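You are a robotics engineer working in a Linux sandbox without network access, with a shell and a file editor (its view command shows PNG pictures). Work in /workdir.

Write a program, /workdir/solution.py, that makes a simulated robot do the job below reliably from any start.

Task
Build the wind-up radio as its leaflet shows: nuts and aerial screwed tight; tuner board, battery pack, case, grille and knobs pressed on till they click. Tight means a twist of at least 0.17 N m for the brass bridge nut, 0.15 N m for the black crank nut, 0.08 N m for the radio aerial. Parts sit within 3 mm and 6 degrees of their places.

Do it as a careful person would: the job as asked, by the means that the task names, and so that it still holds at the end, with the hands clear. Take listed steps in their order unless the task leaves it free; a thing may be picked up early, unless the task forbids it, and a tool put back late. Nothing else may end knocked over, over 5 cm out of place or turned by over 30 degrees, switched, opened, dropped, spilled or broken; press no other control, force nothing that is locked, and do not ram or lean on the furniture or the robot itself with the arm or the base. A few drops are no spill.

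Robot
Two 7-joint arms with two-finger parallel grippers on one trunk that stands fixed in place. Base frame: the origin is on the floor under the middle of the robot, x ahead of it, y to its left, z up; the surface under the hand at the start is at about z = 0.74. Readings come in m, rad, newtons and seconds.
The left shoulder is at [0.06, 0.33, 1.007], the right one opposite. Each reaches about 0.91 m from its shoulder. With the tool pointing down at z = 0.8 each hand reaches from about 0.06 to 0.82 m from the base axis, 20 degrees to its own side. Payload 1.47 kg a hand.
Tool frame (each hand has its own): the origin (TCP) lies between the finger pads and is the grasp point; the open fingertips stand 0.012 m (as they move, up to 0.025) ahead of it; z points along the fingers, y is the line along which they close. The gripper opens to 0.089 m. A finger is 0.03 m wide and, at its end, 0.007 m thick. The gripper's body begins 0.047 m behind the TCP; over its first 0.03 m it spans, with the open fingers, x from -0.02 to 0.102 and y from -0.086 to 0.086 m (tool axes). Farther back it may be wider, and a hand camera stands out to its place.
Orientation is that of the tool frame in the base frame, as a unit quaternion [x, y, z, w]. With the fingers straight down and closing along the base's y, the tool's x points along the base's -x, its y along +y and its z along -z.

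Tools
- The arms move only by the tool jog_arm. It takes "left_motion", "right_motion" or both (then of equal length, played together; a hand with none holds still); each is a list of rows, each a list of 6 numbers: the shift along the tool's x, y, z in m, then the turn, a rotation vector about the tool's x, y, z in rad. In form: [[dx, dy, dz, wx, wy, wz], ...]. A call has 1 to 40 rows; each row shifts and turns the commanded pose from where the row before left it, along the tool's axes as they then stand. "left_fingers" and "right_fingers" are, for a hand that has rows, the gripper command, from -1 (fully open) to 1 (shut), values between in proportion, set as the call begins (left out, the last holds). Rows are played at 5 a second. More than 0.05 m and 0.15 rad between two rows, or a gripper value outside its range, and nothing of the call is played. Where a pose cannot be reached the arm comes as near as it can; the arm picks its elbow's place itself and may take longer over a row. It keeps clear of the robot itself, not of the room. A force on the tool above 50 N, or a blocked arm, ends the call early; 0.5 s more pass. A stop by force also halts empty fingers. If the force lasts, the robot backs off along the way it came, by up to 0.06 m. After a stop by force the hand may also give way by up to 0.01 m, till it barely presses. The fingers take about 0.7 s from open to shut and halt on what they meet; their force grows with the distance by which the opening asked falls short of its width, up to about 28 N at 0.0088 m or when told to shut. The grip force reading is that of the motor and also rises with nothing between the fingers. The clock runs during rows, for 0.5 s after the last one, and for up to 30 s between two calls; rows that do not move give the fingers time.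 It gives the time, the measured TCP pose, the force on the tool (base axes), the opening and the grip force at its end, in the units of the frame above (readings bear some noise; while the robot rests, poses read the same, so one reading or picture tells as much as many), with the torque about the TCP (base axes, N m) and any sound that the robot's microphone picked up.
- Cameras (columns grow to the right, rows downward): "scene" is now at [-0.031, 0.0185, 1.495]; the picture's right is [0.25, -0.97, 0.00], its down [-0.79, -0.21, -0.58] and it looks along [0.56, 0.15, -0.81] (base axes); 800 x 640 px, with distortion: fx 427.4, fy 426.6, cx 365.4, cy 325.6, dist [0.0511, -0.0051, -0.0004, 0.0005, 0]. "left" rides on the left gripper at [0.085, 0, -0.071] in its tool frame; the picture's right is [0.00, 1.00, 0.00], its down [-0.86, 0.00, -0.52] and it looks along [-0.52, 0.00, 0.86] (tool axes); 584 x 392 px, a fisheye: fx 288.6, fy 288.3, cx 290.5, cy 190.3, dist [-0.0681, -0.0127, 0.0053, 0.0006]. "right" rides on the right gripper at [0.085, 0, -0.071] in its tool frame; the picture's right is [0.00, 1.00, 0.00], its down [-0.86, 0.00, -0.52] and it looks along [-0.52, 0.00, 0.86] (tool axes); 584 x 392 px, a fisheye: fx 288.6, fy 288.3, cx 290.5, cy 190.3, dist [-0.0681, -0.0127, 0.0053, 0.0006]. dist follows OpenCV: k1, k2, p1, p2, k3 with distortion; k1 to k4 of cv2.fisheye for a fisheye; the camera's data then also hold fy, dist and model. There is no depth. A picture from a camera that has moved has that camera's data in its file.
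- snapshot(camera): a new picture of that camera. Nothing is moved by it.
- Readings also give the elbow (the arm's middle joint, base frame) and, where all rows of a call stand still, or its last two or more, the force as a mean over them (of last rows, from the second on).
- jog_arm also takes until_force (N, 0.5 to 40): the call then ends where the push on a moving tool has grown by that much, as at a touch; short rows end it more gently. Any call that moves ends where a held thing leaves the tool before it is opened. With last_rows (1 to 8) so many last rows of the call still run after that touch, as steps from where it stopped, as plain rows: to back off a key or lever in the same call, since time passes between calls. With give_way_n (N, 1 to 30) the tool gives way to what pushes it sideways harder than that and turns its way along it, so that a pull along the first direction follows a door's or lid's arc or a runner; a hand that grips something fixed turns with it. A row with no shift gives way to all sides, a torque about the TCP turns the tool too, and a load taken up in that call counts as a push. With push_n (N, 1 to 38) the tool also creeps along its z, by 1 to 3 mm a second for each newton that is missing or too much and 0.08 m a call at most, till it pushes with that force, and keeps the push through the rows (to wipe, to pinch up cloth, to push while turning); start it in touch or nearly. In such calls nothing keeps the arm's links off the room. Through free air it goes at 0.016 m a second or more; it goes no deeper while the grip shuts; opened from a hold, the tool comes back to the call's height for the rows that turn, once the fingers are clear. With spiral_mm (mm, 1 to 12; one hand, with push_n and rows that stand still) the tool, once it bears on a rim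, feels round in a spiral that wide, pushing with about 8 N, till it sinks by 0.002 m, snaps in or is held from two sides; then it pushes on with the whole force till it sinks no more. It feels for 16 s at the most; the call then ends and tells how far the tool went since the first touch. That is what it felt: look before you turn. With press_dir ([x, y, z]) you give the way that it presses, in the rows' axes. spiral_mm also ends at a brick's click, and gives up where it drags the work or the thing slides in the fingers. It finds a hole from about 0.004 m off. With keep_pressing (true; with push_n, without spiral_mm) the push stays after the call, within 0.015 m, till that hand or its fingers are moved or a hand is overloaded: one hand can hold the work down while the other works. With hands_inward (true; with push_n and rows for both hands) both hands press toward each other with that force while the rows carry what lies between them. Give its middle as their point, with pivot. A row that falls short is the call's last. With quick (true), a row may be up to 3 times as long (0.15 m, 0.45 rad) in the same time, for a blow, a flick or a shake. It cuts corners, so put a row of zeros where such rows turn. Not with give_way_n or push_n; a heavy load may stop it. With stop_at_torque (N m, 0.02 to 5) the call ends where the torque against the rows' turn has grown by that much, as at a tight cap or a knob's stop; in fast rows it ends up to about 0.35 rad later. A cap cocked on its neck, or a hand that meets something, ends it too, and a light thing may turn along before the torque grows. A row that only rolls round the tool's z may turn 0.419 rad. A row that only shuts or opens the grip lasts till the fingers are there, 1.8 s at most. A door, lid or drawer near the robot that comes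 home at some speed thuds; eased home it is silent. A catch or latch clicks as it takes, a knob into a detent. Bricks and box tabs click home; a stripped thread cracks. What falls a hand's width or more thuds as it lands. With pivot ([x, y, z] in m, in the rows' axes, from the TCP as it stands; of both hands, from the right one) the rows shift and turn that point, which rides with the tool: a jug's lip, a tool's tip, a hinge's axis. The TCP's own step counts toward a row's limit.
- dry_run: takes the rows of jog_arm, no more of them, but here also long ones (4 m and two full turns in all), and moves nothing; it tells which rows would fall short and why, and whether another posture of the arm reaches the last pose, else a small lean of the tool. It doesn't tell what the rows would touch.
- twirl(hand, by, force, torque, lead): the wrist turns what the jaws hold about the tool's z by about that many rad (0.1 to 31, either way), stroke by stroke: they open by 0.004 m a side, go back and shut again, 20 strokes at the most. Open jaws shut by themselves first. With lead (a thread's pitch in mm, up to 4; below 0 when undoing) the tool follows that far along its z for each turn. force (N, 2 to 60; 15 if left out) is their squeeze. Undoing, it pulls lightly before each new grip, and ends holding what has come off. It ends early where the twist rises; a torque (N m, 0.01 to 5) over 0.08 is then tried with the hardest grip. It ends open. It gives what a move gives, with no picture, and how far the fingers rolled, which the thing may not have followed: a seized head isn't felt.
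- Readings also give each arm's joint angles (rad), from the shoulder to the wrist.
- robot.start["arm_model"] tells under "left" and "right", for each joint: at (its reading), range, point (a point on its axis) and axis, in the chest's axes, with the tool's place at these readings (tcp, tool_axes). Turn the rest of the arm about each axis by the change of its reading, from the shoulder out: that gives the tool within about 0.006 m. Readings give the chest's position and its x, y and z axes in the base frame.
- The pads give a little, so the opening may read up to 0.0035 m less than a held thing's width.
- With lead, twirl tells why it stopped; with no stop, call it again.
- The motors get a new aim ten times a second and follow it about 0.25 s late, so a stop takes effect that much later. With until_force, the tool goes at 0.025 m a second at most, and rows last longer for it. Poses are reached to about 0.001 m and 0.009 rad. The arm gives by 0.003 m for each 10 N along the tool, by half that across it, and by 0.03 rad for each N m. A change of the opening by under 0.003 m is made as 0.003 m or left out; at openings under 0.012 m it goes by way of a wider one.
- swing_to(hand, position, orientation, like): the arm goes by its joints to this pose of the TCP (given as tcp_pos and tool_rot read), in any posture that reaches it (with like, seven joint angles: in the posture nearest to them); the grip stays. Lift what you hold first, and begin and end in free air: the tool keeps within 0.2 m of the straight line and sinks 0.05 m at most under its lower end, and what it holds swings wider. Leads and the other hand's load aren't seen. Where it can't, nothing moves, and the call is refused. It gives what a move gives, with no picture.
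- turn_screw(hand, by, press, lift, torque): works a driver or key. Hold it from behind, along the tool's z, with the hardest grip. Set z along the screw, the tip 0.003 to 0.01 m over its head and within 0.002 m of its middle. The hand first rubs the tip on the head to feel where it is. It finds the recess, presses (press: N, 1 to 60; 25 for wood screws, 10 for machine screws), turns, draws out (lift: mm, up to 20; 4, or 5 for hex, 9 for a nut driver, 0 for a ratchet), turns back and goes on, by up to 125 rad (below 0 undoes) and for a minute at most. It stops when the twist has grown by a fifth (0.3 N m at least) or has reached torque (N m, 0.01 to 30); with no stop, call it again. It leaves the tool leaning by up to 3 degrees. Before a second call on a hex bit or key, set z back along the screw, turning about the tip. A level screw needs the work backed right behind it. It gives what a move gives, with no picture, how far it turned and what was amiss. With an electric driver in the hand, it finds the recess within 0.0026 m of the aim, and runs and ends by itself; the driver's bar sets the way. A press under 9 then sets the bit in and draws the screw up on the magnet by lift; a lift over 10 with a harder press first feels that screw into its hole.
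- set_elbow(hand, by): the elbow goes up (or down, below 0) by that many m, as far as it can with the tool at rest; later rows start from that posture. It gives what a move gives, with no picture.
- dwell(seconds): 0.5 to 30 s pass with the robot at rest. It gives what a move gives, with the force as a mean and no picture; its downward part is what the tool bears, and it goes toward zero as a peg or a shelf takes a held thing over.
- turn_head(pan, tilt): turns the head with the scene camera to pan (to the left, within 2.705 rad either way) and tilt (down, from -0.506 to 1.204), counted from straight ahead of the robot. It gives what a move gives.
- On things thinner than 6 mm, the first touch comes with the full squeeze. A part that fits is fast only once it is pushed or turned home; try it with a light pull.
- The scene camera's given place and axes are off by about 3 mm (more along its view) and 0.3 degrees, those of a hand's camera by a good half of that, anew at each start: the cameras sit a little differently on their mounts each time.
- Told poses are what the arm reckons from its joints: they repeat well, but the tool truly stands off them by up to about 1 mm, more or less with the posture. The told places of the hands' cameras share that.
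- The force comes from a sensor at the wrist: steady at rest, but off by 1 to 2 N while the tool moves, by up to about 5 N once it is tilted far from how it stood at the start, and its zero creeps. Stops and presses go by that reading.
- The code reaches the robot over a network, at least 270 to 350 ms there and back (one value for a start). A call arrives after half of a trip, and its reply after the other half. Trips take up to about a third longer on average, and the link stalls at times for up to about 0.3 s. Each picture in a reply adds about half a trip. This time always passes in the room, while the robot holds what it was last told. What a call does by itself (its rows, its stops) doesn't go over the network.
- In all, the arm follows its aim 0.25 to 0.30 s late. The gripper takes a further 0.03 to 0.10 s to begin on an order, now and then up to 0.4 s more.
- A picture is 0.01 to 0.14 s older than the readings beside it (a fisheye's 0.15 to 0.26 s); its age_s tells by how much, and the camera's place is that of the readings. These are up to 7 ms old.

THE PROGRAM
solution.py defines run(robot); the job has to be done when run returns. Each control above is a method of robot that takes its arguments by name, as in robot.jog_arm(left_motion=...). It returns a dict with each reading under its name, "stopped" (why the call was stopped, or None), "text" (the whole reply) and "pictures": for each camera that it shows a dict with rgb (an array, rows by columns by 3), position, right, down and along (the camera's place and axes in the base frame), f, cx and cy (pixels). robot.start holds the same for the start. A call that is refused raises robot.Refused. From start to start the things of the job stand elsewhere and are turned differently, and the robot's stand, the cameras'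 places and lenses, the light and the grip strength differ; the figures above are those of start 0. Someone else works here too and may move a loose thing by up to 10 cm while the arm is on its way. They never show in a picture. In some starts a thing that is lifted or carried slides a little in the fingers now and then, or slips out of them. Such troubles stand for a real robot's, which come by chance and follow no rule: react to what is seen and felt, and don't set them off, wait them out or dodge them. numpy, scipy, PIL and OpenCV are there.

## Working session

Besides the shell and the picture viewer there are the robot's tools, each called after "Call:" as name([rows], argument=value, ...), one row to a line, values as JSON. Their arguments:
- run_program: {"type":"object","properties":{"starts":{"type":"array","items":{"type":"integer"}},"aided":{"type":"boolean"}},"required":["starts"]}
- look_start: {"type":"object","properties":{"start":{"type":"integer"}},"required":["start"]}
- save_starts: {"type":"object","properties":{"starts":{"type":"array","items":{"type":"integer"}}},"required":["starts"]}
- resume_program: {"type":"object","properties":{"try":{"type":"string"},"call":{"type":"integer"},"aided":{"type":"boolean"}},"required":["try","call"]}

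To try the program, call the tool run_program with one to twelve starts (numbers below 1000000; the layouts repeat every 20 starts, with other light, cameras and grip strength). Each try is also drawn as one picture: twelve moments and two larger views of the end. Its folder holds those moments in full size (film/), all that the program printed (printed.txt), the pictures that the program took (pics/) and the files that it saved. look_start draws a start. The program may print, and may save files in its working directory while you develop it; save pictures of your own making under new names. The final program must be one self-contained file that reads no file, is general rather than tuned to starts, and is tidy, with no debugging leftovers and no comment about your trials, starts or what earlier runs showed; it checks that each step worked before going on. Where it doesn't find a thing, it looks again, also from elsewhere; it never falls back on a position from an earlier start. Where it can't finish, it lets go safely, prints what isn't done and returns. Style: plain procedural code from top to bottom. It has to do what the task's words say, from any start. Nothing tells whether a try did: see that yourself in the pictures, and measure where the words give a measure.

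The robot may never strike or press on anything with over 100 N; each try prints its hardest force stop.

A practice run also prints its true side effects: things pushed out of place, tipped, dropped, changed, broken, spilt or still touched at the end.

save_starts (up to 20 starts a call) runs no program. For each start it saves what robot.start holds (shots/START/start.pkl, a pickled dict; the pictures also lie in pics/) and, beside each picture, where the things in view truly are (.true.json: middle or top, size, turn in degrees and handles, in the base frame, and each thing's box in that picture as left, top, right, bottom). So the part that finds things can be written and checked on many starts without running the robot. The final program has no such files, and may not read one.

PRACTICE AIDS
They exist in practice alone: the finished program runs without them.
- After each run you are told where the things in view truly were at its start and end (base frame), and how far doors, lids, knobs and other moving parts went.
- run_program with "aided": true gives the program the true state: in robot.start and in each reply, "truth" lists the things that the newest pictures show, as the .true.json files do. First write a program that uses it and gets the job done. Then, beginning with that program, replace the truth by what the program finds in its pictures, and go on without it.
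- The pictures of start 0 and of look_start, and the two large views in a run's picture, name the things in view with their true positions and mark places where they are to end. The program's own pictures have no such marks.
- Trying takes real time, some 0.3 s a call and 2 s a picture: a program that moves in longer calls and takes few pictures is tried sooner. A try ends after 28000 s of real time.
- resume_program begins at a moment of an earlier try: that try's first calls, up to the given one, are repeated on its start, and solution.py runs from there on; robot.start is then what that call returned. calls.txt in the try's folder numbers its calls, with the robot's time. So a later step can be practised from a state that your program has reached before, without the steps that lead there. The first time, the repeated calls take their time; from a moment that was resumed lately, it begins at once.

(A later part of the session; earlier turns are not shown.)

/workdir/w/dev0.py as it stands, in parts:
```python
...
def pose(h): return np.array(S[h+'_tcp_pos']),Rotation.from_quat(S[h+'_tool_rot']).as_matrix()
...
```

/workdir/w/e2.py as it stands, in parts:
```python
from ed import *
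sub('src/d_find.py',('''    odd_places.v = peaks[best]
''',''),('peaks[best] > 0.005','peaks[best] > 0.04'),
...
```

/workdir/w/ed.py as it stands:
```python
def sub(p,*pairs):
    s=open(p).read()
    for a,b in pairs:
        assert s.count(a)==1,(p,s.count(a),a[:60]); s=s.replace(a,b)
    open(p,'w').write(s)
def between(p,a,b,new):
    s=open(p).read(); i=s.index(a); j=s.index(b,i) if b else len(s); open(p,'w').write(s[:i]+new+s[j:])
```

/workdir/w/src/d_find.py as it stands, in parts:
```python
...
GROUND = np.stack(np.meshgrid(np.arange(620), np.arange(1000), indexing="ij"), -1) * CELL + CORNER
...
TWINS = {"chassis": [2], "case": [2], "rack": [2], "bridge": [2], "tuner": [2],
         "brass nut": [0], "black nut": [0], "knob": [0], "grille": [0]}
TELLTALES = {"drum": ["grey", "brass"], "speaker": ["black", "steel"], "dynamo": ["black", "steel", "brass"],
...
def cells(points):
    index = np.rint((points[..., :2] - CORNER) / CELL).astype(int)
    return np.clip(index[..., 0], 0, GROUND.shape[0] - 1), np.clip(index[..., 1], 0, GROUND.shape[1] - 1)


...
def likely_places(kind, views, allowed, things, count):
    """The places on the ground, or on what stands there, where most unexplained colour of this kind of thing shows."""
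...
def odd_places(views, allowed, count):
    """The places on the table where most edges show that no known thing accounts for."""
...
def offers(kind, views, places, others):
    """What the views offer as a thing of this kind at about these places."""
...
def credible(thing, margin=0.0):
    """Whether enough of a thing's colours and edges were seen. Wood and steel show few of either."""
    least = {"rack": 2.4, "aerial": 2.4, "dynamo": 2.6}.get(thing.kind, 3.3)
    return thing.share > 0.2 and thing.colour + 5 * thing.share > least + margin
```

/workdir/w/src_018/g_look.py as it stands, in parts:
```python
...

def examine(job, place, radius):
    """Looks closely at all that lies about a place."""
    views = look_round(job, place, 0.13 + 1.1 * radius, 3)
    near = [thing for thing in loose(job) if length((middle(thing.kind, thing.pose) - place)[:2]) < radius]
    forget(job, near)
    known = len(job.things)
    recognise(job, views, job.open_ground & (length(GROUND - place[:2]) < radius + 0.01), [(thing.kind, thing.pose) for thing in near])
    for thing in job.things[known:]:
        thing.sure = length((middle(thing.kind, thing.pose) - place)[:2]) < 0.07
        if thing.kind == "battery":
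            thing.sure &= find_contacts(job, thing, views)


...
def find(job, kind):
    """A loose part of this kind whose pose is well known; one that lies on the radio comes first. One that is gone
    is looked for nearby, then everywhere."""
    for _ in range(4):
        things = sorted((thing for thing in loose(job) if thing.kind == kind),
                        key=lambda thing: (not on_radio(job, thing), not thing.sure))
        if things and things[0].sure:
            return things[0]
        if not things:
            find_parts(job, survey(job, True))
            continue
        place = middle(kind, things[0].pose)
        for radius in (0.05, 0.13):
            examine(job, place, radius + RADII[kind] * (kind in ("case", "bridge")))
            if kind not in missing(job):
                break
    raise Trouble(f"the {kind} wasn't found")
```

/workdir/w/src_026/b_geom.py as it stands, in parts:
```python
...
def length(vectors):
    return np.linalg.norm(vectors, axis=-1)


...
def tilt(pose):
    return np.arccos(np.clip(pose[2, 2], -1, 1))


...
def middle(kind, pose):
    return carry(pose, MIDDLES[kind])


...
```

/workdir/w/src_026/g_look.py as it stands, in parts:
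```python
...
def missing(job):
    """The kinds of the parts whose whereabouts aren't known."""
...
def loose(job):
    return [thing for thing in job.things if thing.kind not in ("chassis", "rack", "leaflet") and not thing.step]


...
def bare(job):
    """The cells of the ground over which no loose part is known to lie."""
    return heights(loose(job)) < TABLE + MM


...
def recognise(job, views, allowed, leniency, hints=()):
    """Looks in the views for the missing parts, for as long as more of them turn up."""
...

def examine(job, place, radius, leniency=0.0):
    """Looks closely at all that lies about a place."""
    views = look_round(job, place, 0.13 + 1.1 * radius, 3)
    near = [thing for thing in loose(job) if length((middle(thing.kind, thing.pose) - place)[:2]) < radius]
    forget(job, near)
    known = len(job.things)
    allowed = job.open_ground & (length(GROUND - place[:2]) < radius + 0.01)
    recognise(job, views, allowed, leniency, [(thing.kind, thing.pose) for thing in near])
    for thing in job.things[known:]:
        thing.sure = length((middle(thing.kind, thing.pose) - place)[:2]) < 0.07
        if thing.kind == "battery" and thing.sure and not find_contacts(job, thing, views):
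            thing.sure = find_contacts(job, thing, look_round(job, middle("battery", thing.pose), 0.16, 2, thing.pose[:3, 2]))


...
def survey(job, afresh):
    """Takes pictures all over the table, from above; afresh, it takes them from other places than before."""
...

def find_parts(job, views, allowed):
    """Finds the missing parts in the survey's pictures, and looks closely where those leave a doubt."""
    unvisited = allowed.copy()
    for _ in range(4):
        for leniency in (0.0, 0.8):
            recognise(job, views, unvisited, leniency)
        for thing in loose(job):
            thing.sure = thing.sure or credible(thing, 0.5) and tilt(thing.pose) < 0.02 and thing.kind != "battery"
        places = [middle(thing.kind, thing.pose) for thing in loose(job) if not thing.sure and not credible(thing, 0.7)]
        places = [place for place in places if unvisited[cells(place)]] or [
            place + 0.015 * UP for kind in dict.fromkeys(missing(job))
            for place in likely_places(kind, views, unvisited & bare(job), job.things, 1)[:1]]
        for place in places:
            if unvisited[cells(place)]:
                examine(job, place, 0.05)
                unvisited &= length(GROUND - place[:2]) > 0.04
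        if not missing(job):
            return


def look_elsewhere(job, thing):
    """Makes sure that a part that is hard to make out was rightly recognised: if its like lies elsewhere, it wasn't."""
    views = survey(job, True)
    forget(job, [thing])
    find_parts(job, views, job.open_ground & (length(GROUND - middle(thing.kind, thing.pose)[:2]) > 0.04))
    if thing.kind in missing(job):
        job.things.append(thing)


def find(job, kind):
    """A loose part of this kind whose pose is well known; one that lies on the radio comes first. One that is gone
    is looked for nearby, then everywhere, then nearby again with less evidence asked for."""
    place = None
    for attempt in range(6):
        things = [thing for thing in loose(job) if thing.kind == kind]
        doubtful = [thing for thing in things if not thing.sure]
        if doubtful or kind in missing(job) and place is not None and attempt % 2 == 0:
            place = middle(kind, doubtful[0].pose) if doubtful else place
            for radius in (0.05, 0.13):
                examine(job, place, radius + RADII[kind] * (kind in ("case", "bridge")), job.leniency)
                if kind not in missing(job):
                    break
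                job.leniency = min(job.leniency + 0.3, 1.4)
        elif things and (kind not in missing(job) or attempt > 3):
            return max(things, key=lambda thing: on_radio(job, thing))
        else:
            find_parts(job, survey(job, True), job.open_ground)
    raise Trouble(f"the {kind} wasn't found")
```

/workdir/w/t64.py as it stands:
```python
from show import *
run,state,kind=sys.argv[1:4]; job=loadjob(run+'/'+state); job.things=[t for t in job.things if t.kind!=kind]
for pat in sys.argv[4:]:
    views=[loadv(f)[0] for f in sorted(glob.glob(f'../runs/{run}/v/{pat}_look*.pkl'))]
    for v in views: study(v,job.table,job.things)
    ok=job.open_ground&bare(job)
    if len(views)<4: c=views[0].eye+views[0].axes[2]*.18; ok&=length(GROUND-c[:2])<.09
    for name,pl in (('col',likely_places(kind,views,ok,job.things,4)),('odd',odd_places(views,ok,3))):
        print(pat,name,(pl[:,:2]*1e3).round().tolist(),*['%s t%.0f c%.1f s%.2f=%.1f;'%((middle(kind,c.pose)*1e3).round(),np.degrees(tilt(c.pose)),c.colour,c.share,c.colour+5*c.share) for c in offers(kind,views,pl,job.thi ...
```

```bash
cd /workdir/w; cat > e3.py <<'E'
from ed import *
sub('src/d_find.py',('''"brass nut": [0], "black nut": [0], "knob": [0], "grille": [0]}''','''"brass nut": [0], "black nut": [0], "knob": [0], "grille": [0], "cream gear": [0]}'''),
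('''Wood and steel show few of either."""''','''Wood, steel and cream show few of either."""'''),
('''"dynamo": 2.6}''','''"dynamo": 2.6, "cream gear": 2.6}'''))
between('src/g_look.py','def find_parts','def look_elsewhere','''def find_parts(job, views, allowed):
    """Finds the missing parts in the survey's pictures, and looks closely where those leave a doubt."""
    unvisited = allowed.copy()
    for _ in range(4):
        for leniency in (0.0, 0.8):
            recognise(job, views, unvisited, leniency)
        for thing in loose(job):
            thing.sure = thing.sure or credible(thing, 0.5) and tilt(thing.pose) < 0.02 and thing.kind != "battery"
        doubts = [middle(thing.kind, thing.pose) for thing in loose(job) if not thing.sure and not credible(thing, 0.7)]
        doubts, free = [place for place in doubts if unvisited[cells(place)]], unvisited & bare(job)
        guesses = [*odd_places(views, free, 1), *(place for kind in dict.fromkeys(missing(job))
                                                  for place in likely_places(kind, views, free, job.things, 1)[:1])]
        for place in doubts or [place + 0.015 * UP for place in guesses]:
            if unvisited[cells(place)] and (doubts or missing(job)):
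                examine(job, place, 0.05)
                unvisited &= length(GROUND - place[:2]) > 0.04
        if not missing(job):
            return


''')
sub('src/g_look.py',('def examine(job, place, radius, leniency=0.0):','def examine(job, place, radius):'),
('recognise(job, views, allowed, leniency, [(thing','recognise(job, views, allowed, job.leniency, [(thing'),
(''' * (kind in ("case", "bridge")), job.leniency)''',''' * (kind in ("case", "bridge")))'''),
('''            find_parts(job, survey(job, True), job.open_ground)
''','''            find_parts(job, survey(job, True), job.open_ground)
            job.leniency = min(job.leniency + 0.3 * (kind in missing(job)), 1.4)
'''))
E
python3 e3.py; grep -n "examine(" src/*.py; python3 t64.py 026_start75 end "cream gear" 0031 0238 | cut -c1-200; ls -d ../runs/02[0146]_start* | xargs -n1 basename > all.txt; wc -l all.txt; (python3 t24.py $(awk 'NR%2' all.txt) > o1 2>&1 & python3 t24.py $(awk 'NR%2==0' all.txt) > o2 2>&1; wait); cat o1 o2 | grep -v "missing \[\] \[\]" | cut -c1-200
```

```text
src/g_look.py:92:def examine(job, place, radius):
src/g_look.py:173:                examine(job, place, 0.05)
src/g_look.py:198:                examine(job, place, radius + RADII[kind] * (kind in ("case", "bridge")))
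0031 col [[364.0, -140.0], [444.0, -312.0], [296.0, -276.0], [452.0, -216.0], [428.0, 52.0], [344.0, -220.0]] [ 367. -146.  757.] t47 c0.7 s0.49=3.1; [ 441. -306.  762.] t79 c0.2 s0.04=0.4; [ 456. -21
0031 odd [[672.0, -328.0], [640.0, 72.0], [688.0, 524.0]] [ 650. -321.  758.] t46 c-0.1 s0.26=1.2; [653. 547. 758.] t131 c0.0 s0.00=0.0;
0238 col [[452.0, -320.0], [428.0, -268.0], [364.0, -144.0], [420.0, 52.0], [520.0, 276.0], [552.0, 100.0]] [ 451. -322.  764.] t122 c0.1 s0.03=0.2; [ 428. -279.  762.] t139 c0.2 s0.04=0.4; [ 366. -14
0238 odd [[372.0, -160.0], [688.0, 512.0], [672.0, 420.0]] [ 366. -144.  758.] t46 c0.5 s0.30=2.0;
48 all.txt
020_start21 missing [] ['weak drum 3.5', 'weak aerial 2.5'] 31s
020_start27 missing [] ['weak aerial 2.6'] 31s
020_start33 missing [] ['WRONG spacer 184mm c1.7 s0.36', 'weak aerial 2.9'] 26s
020_start37 missing [] ['weak dynamo 3.0'] 30s
Traceback (most recent call last):
  File "/workdir/w/t24.py", line 15, in <module>
    for r in sys.argv[1:]: check(r)
                           ~~~~~^^^
  File "/workdir/w/t24.py", line 4, in check
    s=int(run.split('start')[1]); f=sorted(glob.glob(f'../runs/{run}/*.pkl')); n,d=pickle.load(open([x for x in f if x.endswith(('/s1.pkl','/s0.pkl'))][0] if any(x.endswith(('/s1.pkl','/s0.pkl')) for 
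                                                                                                                                                                                                        
IndexError: list index out of range
020_start31 missing [] ['WRONG brass nut 7mm c1.1 s0.47'] 30s
020_start49 missing [] ['weak aerial 2.7'] 33s
021_start45 missing [] ['weak aerial 2.9'] 32s
Traceback (most recent call last):
  File "/workdir/w/t24.py", line 15, in <module>
    for r in sys.argv[1:]: check(r)
                           ~~~~~^^^
  File "/workdir/w/t24.py", line 5, in check
    tag=sorted(os.listdir(f'../runs/{run}/v'))[0][:4]
               ~~~~~~~~~~^^^^^^^^^^^^^^^^^^^^
FileNotFoundError: [Errno 2] No such file or directory: '../runs/021_start56/v'
```

```bash
cd /workdir/w; cat src/h_work.py
```

```text
# ---------------------------------------------------------------------------------------------------- handling

CLOSE_REACHES = (10, 7, 5, 3, 2, 2)


def aligned(kind, pose, like):
    """The pose, which for a round thing is spun to be as near as can be to the other one."""
    turn = (inverse(pose) @ like)[:2, :2]
    return pose @ frame(axes=rot([0, 0, np.arctan2(turn[1, 0] - turn[0, 1], np.trace(turn)) * (kind in ROUND)]))


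def refit(job, thing, views, spread):
    """Fits a thing to new pictures, and notes how much of its edges and colours they show."""
    others = [other for other in job.things if other is not thing]
    for view in views:
        study(view, job.table, others)
    screens = screens_near(thing.kind, thing.pose, others)
    thing.pose, thing.share = fit(SHAPES[thing.kind], thing.pose, views, np.array(spread), screens, reaches=CLOSE_REACHES)
    thing.colour = colour(thing, views)


def feel(job, hand, start, goal, force=4.0, slow=0.006):
    """Moves straight to the goal, the last bit slowly, unless it meets something. Tells how far short it ended."""
    way, before = (goal - start)[:3, 3], tool(job, hand)
    near = shifted(goal, -unit(way) * min(slow, length(way)))
    follow(job, hand, start, straight(start, near, 0.02) + straight(near, goal, 2 * MM), until_force=force)
    return length(way) - (tool(job, hand) - before)[:3, 3] @ unit(way)


def stand_off(thing, goal):
    """How far the tool has to back off from this pose for its fingertips to be clear of the thing."""
    hull = carry(inverse(goal) @ thing.pose, SKINS[thing.kind])
    return max(0.037 - hull[np.abs(hull[:, 0]) < 0.025, 2].min(initial=0.02), 0.018)


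def withdraw(job, thing):
    """Opens the fingers and draws them back from the thing."""
    here = tool(job, thing.hand)
    set_fingers(job, thing.hand, thing.width + 2 * GAP)
    move(job, thing.hand, backed(here, stand_off(thing, here)), 0.015)


def pinch(job, thing):
    """Shuts the fingers, and makes sure that they hold the thing."""
    set_fingers(job, thing.hand, 0)
    if abs(opening(job, thing.hand) - thing.width + 1.5 * MM) > 3.5 * MM:
        withdraw(job, thing)
        thing.sure = False
        raise Trouble(f"the fingers didn't close on the {thing.kind} as they should")


def take(job, thing, way):
    """Takes a thing up in the planned way, after a last look at it from just before the fingers."""
    hand, grip, pose = way.hand, way.grip, way.pose
    thing.hand, thing.width, back = hand, way.width, stand_off(thing, pose @ grip)
    set_fingers(job, hand, thing.width + 2 * way.gap)
    travel(job, hand, backed(pose @ grip, back))
    view = photograph(job, hand)
    refit(job, thing, [view], [4 * MM, 4 * MM, 0.4 * MM, 0.005, 0.005, 0.08])
    goal = aligned(thing.kind, thing.pose, pose) @ grip
    if thing.share < 0.45 and not credible(thing, -0.5 - job.leniency) or length((goal - pose @ grip)[:3, 3]) > 5 * MM:
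        thing.sure = False
        raise Trouble(f"the {thing.kind} isn't where it was")
    follow(job, hand, view.tool, [backed(goal, back - 6 * MM)])
    if feel(job, hand, backed(goal, back - 6 * MM), goal, 5.0) > 2.5 * MM:
        withdraw(job, thing)
        thing.sure = False
        raise Trouble(f"the fingers met something on their way to the {thing.kind}")
    error = inverse(tool(job, hand)) @ goal
    pinch(job, thing)
    thing.in_hand = thing.gripped = frame(error[:3, 3] * [1, 0, 1], rot(rotvec(error) * [0, 1, 0])) @ inverse(grip)
    thing.pose, job.held = goal @ inverse(grip), thing
    move(job, hand, raised(tool(job, hand), 0.025), 0.009)


def slides(view):
    """The ways in which a thing may slide and swivel between the fingers, in the tool's frame."""
    pads = np.array([0, 0, tip_reach(view.width) - 8 * MM])
    return np.array([shifted(turned(np.eye(4), [0, swivel, 0], pads), np.array([aside, 0, sink]) * MM)
                     for aside, sink, swivel in itertools.product(range(-9, 10, 3), range(-6, 13, 3), np.arange(-3, 4) * 0.12)])


def strayed(thing, poses):
    """How unlikely it is that the held thing has come to sit at these poses in the hand."""
    shifts = length(placed(poses, MIDDLES[thing.kind][None])[:, 0] - middle(thing.kind, thing.gripped))
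    return shifts / 0.02 + length(Rotation.from_matrix(poses[:, :3, :3] @ thing.gripped[:3, :3].T).as_rotvec()) / 0.5


def sight_load(job, view):
    """Notes how the held thing sits in the fingers, where it may have slid, and that it hides part of the view."""
    thing = job.held
    kind, start = thing.kind, view.tool @ thing.gripped
    study(view, job.table, [other for other in job.things if other is not thing])
    rays = evidence([view], middle(kind, start), RADII[kind] + 0.015, 2500)
    guesses = slides(view) @ thing.gripped
    gain, area = merits(kind, view.tool @ guesses, rays)
    slid = view.tool @ guesses[(gain - 0.3 * area * strayed(thing, guesses)).argmax()]
    roll = 0.003 if kind in ROUND else 0.01
    firm, slack = [MM, 0.5 * MM, 0.5 * MM, 0.003, 0.012, roll], [2 * MM, 0.5 * MM, 3 * MM, 0.003, 0.08, roll]
    poses, shares = map(np.array, zip(*(
        fit(SHAPES[kind], guess, [view], np.array(spread), axes=view.tool[:3, :3], reaches=CLOSE_REACHES)
        for guess, spread in ((start, firm), (start, slack), (slid, slack)))))
    gain, area = merits(kind, poses, rays)
    thing.scores = gain / (area.mean() + 1e-9) + 5 * shares - strayed(thing, inverse(view.tool) @ poses)
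    best = (thing.scores - [0, 0.4, 0.5]).argmax()
    thing.in_hand, thing.share = inverse(view.tool) @ poses[best], shares[best]
    if best:
        thing.gripped = thing.in_hand
    view.screens.append((SHAPES[kind], poses[best]))


def lay_down(job, pose):
    """Puts the held thing down in this pose."""
    thing = job.held
    travel(job, thing.hand, raised(pose, 0.025) @ inverse(thing.in_hand))
    view = photograph(job, thing.hand)
    sight_load(job, view)
    over = raised(pose, 0.02) @ inverse(thing.in_hand)
    follow(job, thing.hand, view.tool, straight(view.tool, over, 0.015))
    feel(job, thing.hand, over, raised(over, -0.023), 3.0, 0.01)
    thing.pose, thing.sure, job.held = tool(job, thing.hand) @ thing.in_hand, False, None
    withdraw(job, thing)
    thing.pose = min(settled(thing.kind, thing.pose, [bottom(thing.kind, pose)]),
                     key=lambda rest: length(rotvec(rest @ inverse(thing.pose))))
    thing.sure = tilt(pose) < 0.2 and thing.kind in SLANTS


def put_back(job):
    """Lays the held thing down as it lay before: on a free spot if it can lie there, else where it was taken."""
    thing = job.held
    pose, spots = thing.pose, free_spots(job, thing, thing.pose)
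    if spots and (thing.kind in SLANTS or tilt(pose) > 0.2):
        grip = SimpleNamespace(poses=inverse(thing.in_hand)[None], widths=np.array([thing.width]), gap=GAP)
        lying, costs = laying_effort(job, thing.kind, grip, 0, tool(job, thing.hand) @ thing.in_hand, pose[:3, :3], spots, terrain(job))
        costs = costs[HANDS.index(thing.hand)] + job.random.random(len(lying))
        if np.isfinite(costs.min()):
            pose = lying[costs.argmin()]
    lay_down(job, pose)


# ---------------------------------------------------------------------------------------------------- the radio


def assembly(job):
    """The solids of the chassis and of all that sits on it, in its frame."""
    offsets = [(thing.kind, raised(thing.step.place, thing.height)[[0, 1, 2, 2], 3]) for thing in job.things if thing.step]
    return np.concatenate([SHAPES["chassis"], *(SHAPES[kind] + np.float32([0, *offset, 0, 0, 0]) for kind, offset in offsets)])


def place_radio(job, pose):
    job.chassis.pose = frame([*pose[:2, 3], TABLE], rot([0, 0, np.arctan2(pose[1, 0], pose[0, 0])]))
    for thing in job.things:
        if thing.step:
            thing.pose = job.chassis.pose @ raised(thing.step.place, thing.height)


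def sight_radio(job, view):
    """Where the radio stands as this picture has it. The case in the hand hides it."""
    if job.held and job.held.kind == "case":
        return job.chassis.pose
    spread = np.array([3 * MM, 3 * MM, 0.5 * MM, 0.003, 0.003, 0.02])
    pose, job.chassis.share = max((fit(assembly(job), job.chassis.pose, [view], spread, reaches=reaches)
                                   for reaches in (CLOSE_REACHES, (24, 16, *CLOSE_REACHES))), key=lambda found: found[1])
    if job.chassis.share < 0.28:
        job.chassis.sure = False
        raise Trouble("the radio isn't where it was")
    place_radio(job, pose)
    return pose


def find_radio(job):
    """Finds the radio anew."""
    kind = "case" if any(thing.kind == "case" and thing.step for thing in job.things) else "chassis"
    others = [thing for thing in job.things if thing is not job.chassis and not thing.step]
    views = look_round(job, job.chassis.pose[:3, 3] + 0.04 * UP, 0.32, 3)
    for view in views:
        study(view, job.table, others)
    claims = offers(kind, views, length(GROUND - job.chassis.pose[:2, 3]) < 0.16, others, 2)
    pose, share = max((fit(assembly(job), start, views, FLAT, reaches=(12, 8, 6, 4, 3, 2))
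                       for start in [job.chassis.pose, *(claim.pose for claim in claims)]), key=lambda found: found[1])
    if share < 0.28:
        raise Trouble("the radio wasn't found")
    place_radio(job, pose)
    job.chassis.sure = True


def best_tool(job, tools, hands, width, rise, without=None):
    """Of these poses of the tool, the number of that which one of these hands reaches best, and that hand."""
    ground = terrain(job, without)
    crowded = np.minimum(crowding(job, frame([0, 0, MM]) @ tools, width, ground),
                         4 + crowding(job, frame([0, 0, 3 * MM]) @ tools, width, ground, 2 * MM))
    costs = np.array([crowded + 0.5 * (hand != job.busy)
                      + 0.15 * (3 - np.trace(tools[:, :3, :3] @ tool(job, hand)[:3, :3].T, axis1=1, axis2=2))
                      + sum(postures(job, hand, frame([0, 0, up]) @ tools, ground)[1] for up in (0, rise)) / 2 for hand in hands])
    if np.isinf(costs.min()):
        raise Trouble("no hand gets to the place on the radio")
    side, number = np.unravel_index(costs.argmin(), costs.shape)
    return number, hands[side]


def line_up(job, place, height):
    """Brings the held part, by sight, to this height over its place on the chassis."""
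    thing = job.held
    for _ in range(4):
        view = photograph(job, thing.hand)
        sight_load(job, view)
        seat = frame((sight_radio(job, view) @ place)[:3, 3], job.chassis.pose[:3, :3] @ place[:3, :3])
        pose = view.tool @ thing.in_hand
        error = inverse(raised(seat, height)) @ pose
        if length(error[:2, 3]) < MM and length(rotvec(error)) < 0.02:
            break
        goal = raised(seat, height + np.clip(error[2, 3], 0, 2 * length(error[:2, 3]) - 4 * MM).clip(0)) @ inverse(thing.in_hand)
        follow(job, thing.hand, view.tool, straight(view.tool, goal, 0.015))
    else:
        view.tool = goal
    follow(job, thing.hand, view.tool, straight(view.tool, raised(seat, height - 2 * MM) @ inverse(thing.in_hand), 0.012))


def height_over(job, place):
    """How high the held part is over its place on the chassis."""
    return (tool(job, job.held.hand) @ job.held.in_hand)[2, 3] - TABLE - place[2, 3]


def push(job, hand, force, **options):
    """Pushes straight down with this force for a while."""
    act(job, "jog_arm", **{f"{hand}_motion": [[0] * 6] * 6}, push_n=force, press_dir=(-tool(job, hand)[2, :3]).tolist(), **options)


def lower(job, step, feel_round):
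    """Lowers the held part onto its place: lightly, then firmly, then maybe feeling round. Tells whether it got there."""
    hand, harder = job.held.hand, 0
    for _ in range(8):
        here, before = tool(job, hand), height_over(job, step.place)
        if harder == 0:
            feel(job, hand, here, raised(here, -2 * MM - before), slow=0.006)
        else:
            push(job, hand, 8, **({"spiral_mm": 3} if harder == 2 else {}))
            push(job, hand, 1)
        height = height_over(job, step.place)
        if height < step.slack:
            return True
        harder = 0 if height < before - 1.5 * MM and (harder or height < step.entry - 3 * MM) else harder + 1
        if harder > 1 + feel_round:
            break
    return False


def put_in(job, step):
    """Sets the held part on its place."""
    thing = job.held
    for attempt in range(3):
        tools = seats(job, step) @ inverse(thing.in_hand)
        number, hand = best_tool(job, tools, [thing.hand], thing.width, step.entry + 0.025)
        travel(job, hand, raised(tools[number], step.entry + 0.025))
        line_up(job, step.place @ spins(step.kind)[number], step.entry + 6 * MM)
        down, height = lower(job, step, feel_round=attempt > 0), height_over(job, step.place)
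        upside_down = step.kind == "battery" and height < 4 * MM
        if job.clicked or down and not upside_down:
            thing.step, thing.height, thing.fast, job.held = step, max(height, 0), False, None
            return place_radio(job, job.chassis.pose)
        move(job, hand, raised(tool(job, hand), step.entry + 0.025 - height), 0.008)
        if upside_down:
            raise Trouble("the battery met no clip, so it is upside down")
    job.chassis.sure = False
    raise Trouble(f"the {thing.kind} didn't go onto its place")


def come_to(job, thing, hand, way, width, short=0.0):
    """Brings the hand, by sight, to a part on the radio: to this pose in the chassis' frame, or so much short of it.

    Gives that pose in the base frame."""
    thing.hand, thing.width, back = hand, width, stand_off(thing, job.chassis.pose @ way)
    set_fingers(job, hand, width + 2 * GAP * (short == 0))
    travel(job, hand, backed(job.chassis.pose @ way, back))
    view = photograph(job, hand)
    goal = frame((sight_radio(job, view) @ way)[:3, 3], (job.chassis.pose @ way)[:3, :3])
    follow(job, hand, view.tool, [backed(goal, back - 6 * MM)])
    if feel(job, hand, backed(goal, back - 6 * MM), backed(goal, short)) > 2.5 * MM + short:
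        withdraw(job, thing)
        thing.sure = False
        raise Trouble(f"the fingers met something on their way to the {thing.kind}")
    return goal


def inspect(job, thing):
    """Looks whether a part that was let go is on its place. If one picture leaves a doubt, it takes more."""
    views = [photograph(job, thing.hand)]
    seat = sight_radio(job, views[0]) @ thing.step.place
    for least, leeway in ((1.5, 0), (0.5, 3 * MM)):
        thing.pose = raised(seat, thing.height)
        refit(job, thing, views, [0.3 * MM, 0.3 * MM, 4 * MM, 0.005, 0.005, 0.05])
        error = inverse(seat) @ thing.pose
        if (thing.colour + 5 * thing.share > least and error[2, 3] < thing.step.slack + leeway
                and (thing.kind in ROUND or abs(rotvec(error)[2]) < 0.08)):
            thing.sure = True
            return place_radio(job, job.chassis.pose)
        if not leeway:
            views = look_round(job, middle(thing.kind, seat), 0.13 + RADII[thing.kind], 3)
    thing.step, thing.sure = None, False
    raise Trouble(f"the {thing.kind} doesn't sit on its place")


# ---------------------------------------------------------------------------------------------------- making fast

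# Where the fingertips press on a part (mm), and the opening for that. On the tuner they stand on its two shafts.
TOPS = {"battery": (0, 0, 49.8, 0), "tuner": (0, 4, 61.3, 38.5), "case": (0, 16.5, 78, 0), "knob": (0, 0, 15.8, 0),
        "grille": (0, 0, 12.8, 0)}
TWISTS = {"brass nut": 0.17, "black nut": 0.15, "aerial": 0.08}
# Grips for turning, in the part's frame, with the tool's origin on its axis, and their widths. The aerial's rod is
# too thin for the full twist, so it is finished by its collar, with the hand leaning past the rod.
TURNING = {"brass nut": (frame([0, 0, 0.03], pointing(0)), 0.024), "black nut": (frame([0, 0, 0.031], pointing(0)), 0.0246),
           "aerial": (frame([0, 0, 0.074], pointing(0)), 0.0056)}
COLLAR = (frame([0, 0, 0.042], pointing(0, -0.61)), 0.0154)
TURNS = {"brass nut": 7.2, "black nut": 7.2, "aerial": 4.4}
NUDGES = np.linspace(-0.25, 0.25, 6)


def press_home(job, hand, gap, force):
    """Goes slowly down, by the gap and by as much as the arm may give, till the push has grown to this force."""
    move(job, hand, raised(tool(job, hand), -gap - 0.8 * MM * force), 1.5 * MM, until_force=force)


def press_on_top(job, thing):
    """Presses on a part with the fingertips."""
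    x, y, z, width = np.array(TOPS[thing.kind]) * MM
    top = frame([x, y, z + tip_reach(width)], pointing(np.pi / 2))
    turns = spins(thing.kind) if thing.kind in ROUND else np.eye(4)[None]
    ways = thing.step.place @ np.concatenate([turns @ top, turns @ top @ frame(axes=rot(np.pi * UP))])
    number, hand = best_tool(job, job.chassis.pose @ ways, HANDS, width, 0.06, thing)
    goal = come_to(job, thing, hand, ways[number], width, thing.step.slack)
    press_home(job, hand, thing.step.slack, 37)
    move(job, hand, raised(goal, 0.025), 0.01)
    set_fingers(job, hand, 0.05)


def press(job, thing, in_fingers):
    """Presses a part home till it clicks: first as it is held, then with the fingertips and more force."""
    if in_fingers:
        if not job.clicked:
            press_home(job, thing.hand, thing.height, 26)
        thing.height = 0.0
        withdraw(job, thing)
    for _ in range(3):
        if not job.clicked:
            inspect(job, thing)
            press_on_top(job, thing)
    place_radio(job, job.chassis.pose)
    thing.fast = job.clicked
    if not thing.fast:
        thing.step, thing.sure = None, False
        raise Trouble(f"the {thing.kind} didn't click")


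def best_arc(job, thing, grip, width, widest):
    """For turning a part on the radio by this grip: the hand, its middle pose in the chassis' frame, and how far it
    may turn to either side, at most by so many twelfths of a half turn."""
    ways, ground, arcs = thing.step.place @ spins(thing.kind) @ grip, terrain(job, thing), []
    tools = job.chassis.pose @ ways
    room, over = crowding(job, tools, width, ground), frame(0.04 * UP) @ backed(tools, stand_off(thing, tools[0]))
    for hand in HANDS:
        joints, strain = postures(job, hand, tools, ground)
        leap = np.abs(joints - np.roll(joints, 1, 0))[:, 4:].max(1) > 0.9
        cost = np.where(leap, np.inf, room + strain)
        coming = np.minimum(postures(job, hand, over, ground)[1], 8) + 0.5 * (hand != job.busy) + 0.3 * job.random.random(len(ways))
        for half in range(1, widest + 1):
            worst = np.max([np.roll(cost, by) for by in range(-half, half + 1)], 0) + coming + 6 / half
            arcs.append((worst.min(), hand, ways[worst.argmin()], half * np.pi / 12))
    cost, *arc = min(arcs, key=lambda arc: arc[0])
    if np.isinf(cost):
        raise Trouble(f"no hand has room to turn the {thing.kind}")
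    return arc


def clockwise(pose, angle):
    return turned(pose, -angle * UP, pose[:3, 3])


def roll(job, hand, centre, angle, width=None, **options):
    """Sets the fingers, if a width is given, and turns the hand till it stands this far clockwise of the centre pose.

    Gives the twist against a clockwise turn that the wrist then reads."""
    before = rotvec(centre @ inverse(tool(job, hand)))[2]
    start = clockwise(centre, before)
    poses = straight(start, clockwise(centre, angle), yaw=before - angle, turn=0.41 if centre[2, 2] < -0.999 else 0.14)
    follow(job, hand, start, [start] * (width is not None) + poses, width, **options)
    return job.reading[f"{hand}_ft_torque"][2]


def take_hold(job, thing, grip, width, widest):
    """Sets open fingers about a part that is to be turned. Gives the tool's pose, and its play to either side."""
    hand, way, half = best_arc(job, thing, grip, width, widest)
    centre = come_to(job, thing, hand, way, width)
    while half > 0.3 and not in_reach(job, hand, centre, [clockwise(centre, side * half) for side in (-1, 0, 1)]):
        half -= np.pi / 12
    return centre, half


def wind(job, thing, centre, half):
    """Runs a part down, stroke by stroke, till the twist rises or the thread must be at its end."""
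    for _ in range(int(TURNS[thing.kind] * np.pi / half) + 1):
        roll(job, thing.hand, centre, -half, thing.width + 2 * GAP)
        roll(job, thing.hand, centre, half, 0, stop_at_torque=0.18)
        if job.reading["stopped"]:
            break
    thing.height = 0.0
    place_radio(job, job.chassis.pose)


def tighten(job, thing, centre):
    """Turns on in small nudges, for as long as the part resists. Tells whether more than the twist that is asked for
    was felt again and again. What the wrist reads with open fingers is taken off."""
    hand, wanted, twists = thing.hand, TWISTS[thing.kind], []
    for _ in range(6):
        idle = [roll(job, hand, centre, angle, thing.width + 2 * GAP) for angle in NUDGES[[-1, 0]]]
        pinch(job, thing)
        for angle, zero in zip(NUDGES[1:], np.linspace(*idle[::-1], len(NUDGES))[1:]):
            twists.append(roll(job, hand, centre, angle) - zero)
            if sum(twist > wanted for twist in twists) >= 4:
                return True
        if len(twists) >= 10 and max(twists[-10:]) < 0.5 * wanted:
            break
    return False


def screw(job, thing, in_fingers):
    """Runs a part down its thread and tightens it."""
    if in_fingers:
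        withdraw(job, thing)
        inspect(job, thing)
    centre, half = take_hold(job, thing, *TURNING[thing.kind], 6)
    wind(job, thing, centre, half)
    if thing.kind == "aerial":
        withdraw(job, thing)
        centre, _ = take_hold(job, thing, *COLLAR, 1)
    tight = tighten(job, thing, centre)
    withdraw(job, thing)
    inspect(job, thing)
    thing.fast = tight
```

```bash
cd /workdir/w; cat > e4.py <<'E'
from ed import *
sub('src/h_work.py',('''    claims = offers(kind, views, length(GROUND - job.chassis.pose[:2, 3]) < 0.16, others, 2)
''','''    nearby = length(GROUND - job.chassis.pose[:2, 3]) < 0.16
    claims = offers(kind, views, likely_places(kind, views, nearby, others, 2), others)
'''))
E
python3 e4.py; grep -n "offers(" src/*.py hooks.py; cat lib.py | head -20; for r in $(cat all.txt); do [ -f ../runs/$r/s0.pkl ] && [ -d ../runs/$r/v ] && echo $r; done > all2.txt; grep -v ^020 all2.txt | tail -32 > rest.txt; (timeout 560 python3 t24.py $(awk 'NR%2' rest.txt) > o1 2>&1 & timeout 560 python3 t24.py $(awk 'NR%2==0' rest.txt) > o2 2>&1; wait); cat o1 o2 | wc -l; cat o1 o2 | grep -v "missing \[\] \[\]" | cut -c1-200
```

```text
src/d_find.py:345:def offers(kind, views, places, others):
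src/d_find.py:377:              for claim in offers(kind, views, [*likely_places(kind, views, allowed, things, count), *odd], things)]
src/h_work.py:181:    claims = offers(kind, views, likely_places(kind, views, nearby, others, 2), others)
import glob,sys,os,pickle,json,time
for _f in sorted(glob.glob('/workdir/w/src/*.py')): exec(compile(open(_f).read(),_f,'exec'))
from PIL import Image
from geo import sheet
np.set_printoptions(precision=2,suppress=True,linewidth=170)
def shotview(x,off=np.zeros(3),own=True):
    v=make_view(x['pic'],x['w'],off); v.told=frame(*x['tool']); v.tag=x['tag']; v.name=x['name']; v.hand=x.get('hand'); v.width=x['w']; return v
def truth(s):
    return json.load(open(f'/workdir/shots/{s%20}/pics/000_scene.true.json'))['things']
KIND={'radio chassis':'chassis','spring drum':'drum','cream gear':'cream gear','red gear':'red gear','small dynamo':'dynamo','white spacer':'spacer','blue gear bridge':'bridge','small loudspeaker':'speaker','yellow crank':'crank','brass bridge nut':'brass nut','tuner board':'tuner','green battery pack':'battery','teal radio case':'case','speaker grille':'grille'}
def truepose(t):
    k=KIND[t['name']]; R=rot([0,0,np.radians(t['yaw'])]); return k,frame(np.array(t['centre'])-R@MIDDLES[k],R)
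def overlay(v,items,z=3,pad=12,gamma=.7,crop=True,size=None):
    im=(255*np.clip(v.rgb,0,1)**gamma).astype(np.uint8); P=[]
    for solids,pose in items:
        pts,_=edges(solids,.0015,carry(inverse(pose),v.eye)); pts=carry(pose,pts)
        pts=pts[unhidden(v,pts,[(solids,pose)])]; P.append(pixels(v,pts))
    P=np.concatenate(P) if P else np.zeros((0,2)); x0=y0=0
    if crop and len(P):
        c=(P.min(0)+P.max(0))/2; h=(P.max(0)-P.min(0))/2+pad
31
021_start57 missing [] ['weak tuner 3.7', 'weak red gear 3.4'] 29s
024_start63 missing [] ['+spacer', 'weak black nut 3.7', 'weak aerial 2.4', 'weak spacer 3.3'] 40s
024_start65 missing [] ['weak aerial 2.7', 'weak dynamo 2.9'] 32s
024_start68 missing [] ['weak speaker 3.7', 'weak brass nut 3.7'] 34s
024_start72 missing ['drum'] ['WRONG dynamo 239mm c1.3 s0.28'] 39s
026_start124 missing ['tuner'] [] 56s
026_start73 missing [] ['WRONG tuner 4mm c1.9 s0.38', 'WRONG spacer 185mm c2.0 s0.29'] 34s
026_start75 missing [] ['WRONG speaker 5mm c1.4 s0.40', 'weak cream gear 2.8', 'weak dynamo 3.0', 'weak aerial 2.5'] 39s
021_start58 missing [] ['weak aerial 2.6', 'WRONG spacer 5mm c1.0 s0.77'] 34s
024_start62 missing [] ['weak spacer 3.6'] 33s
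024_start76 missing [] ['weak aerial 2.6'] 33s
026_start71 missing [] ['weak crank 3.6'] 34s
026_start80 missing [] ['+spacer', 'weak aerial 2.9', 'WRONG spacer 6mm c0.8 s0.66', 'weak spacer 3.2'] 34s
026_start96 missing [] ['weak speaker 3.7'] 34s
```

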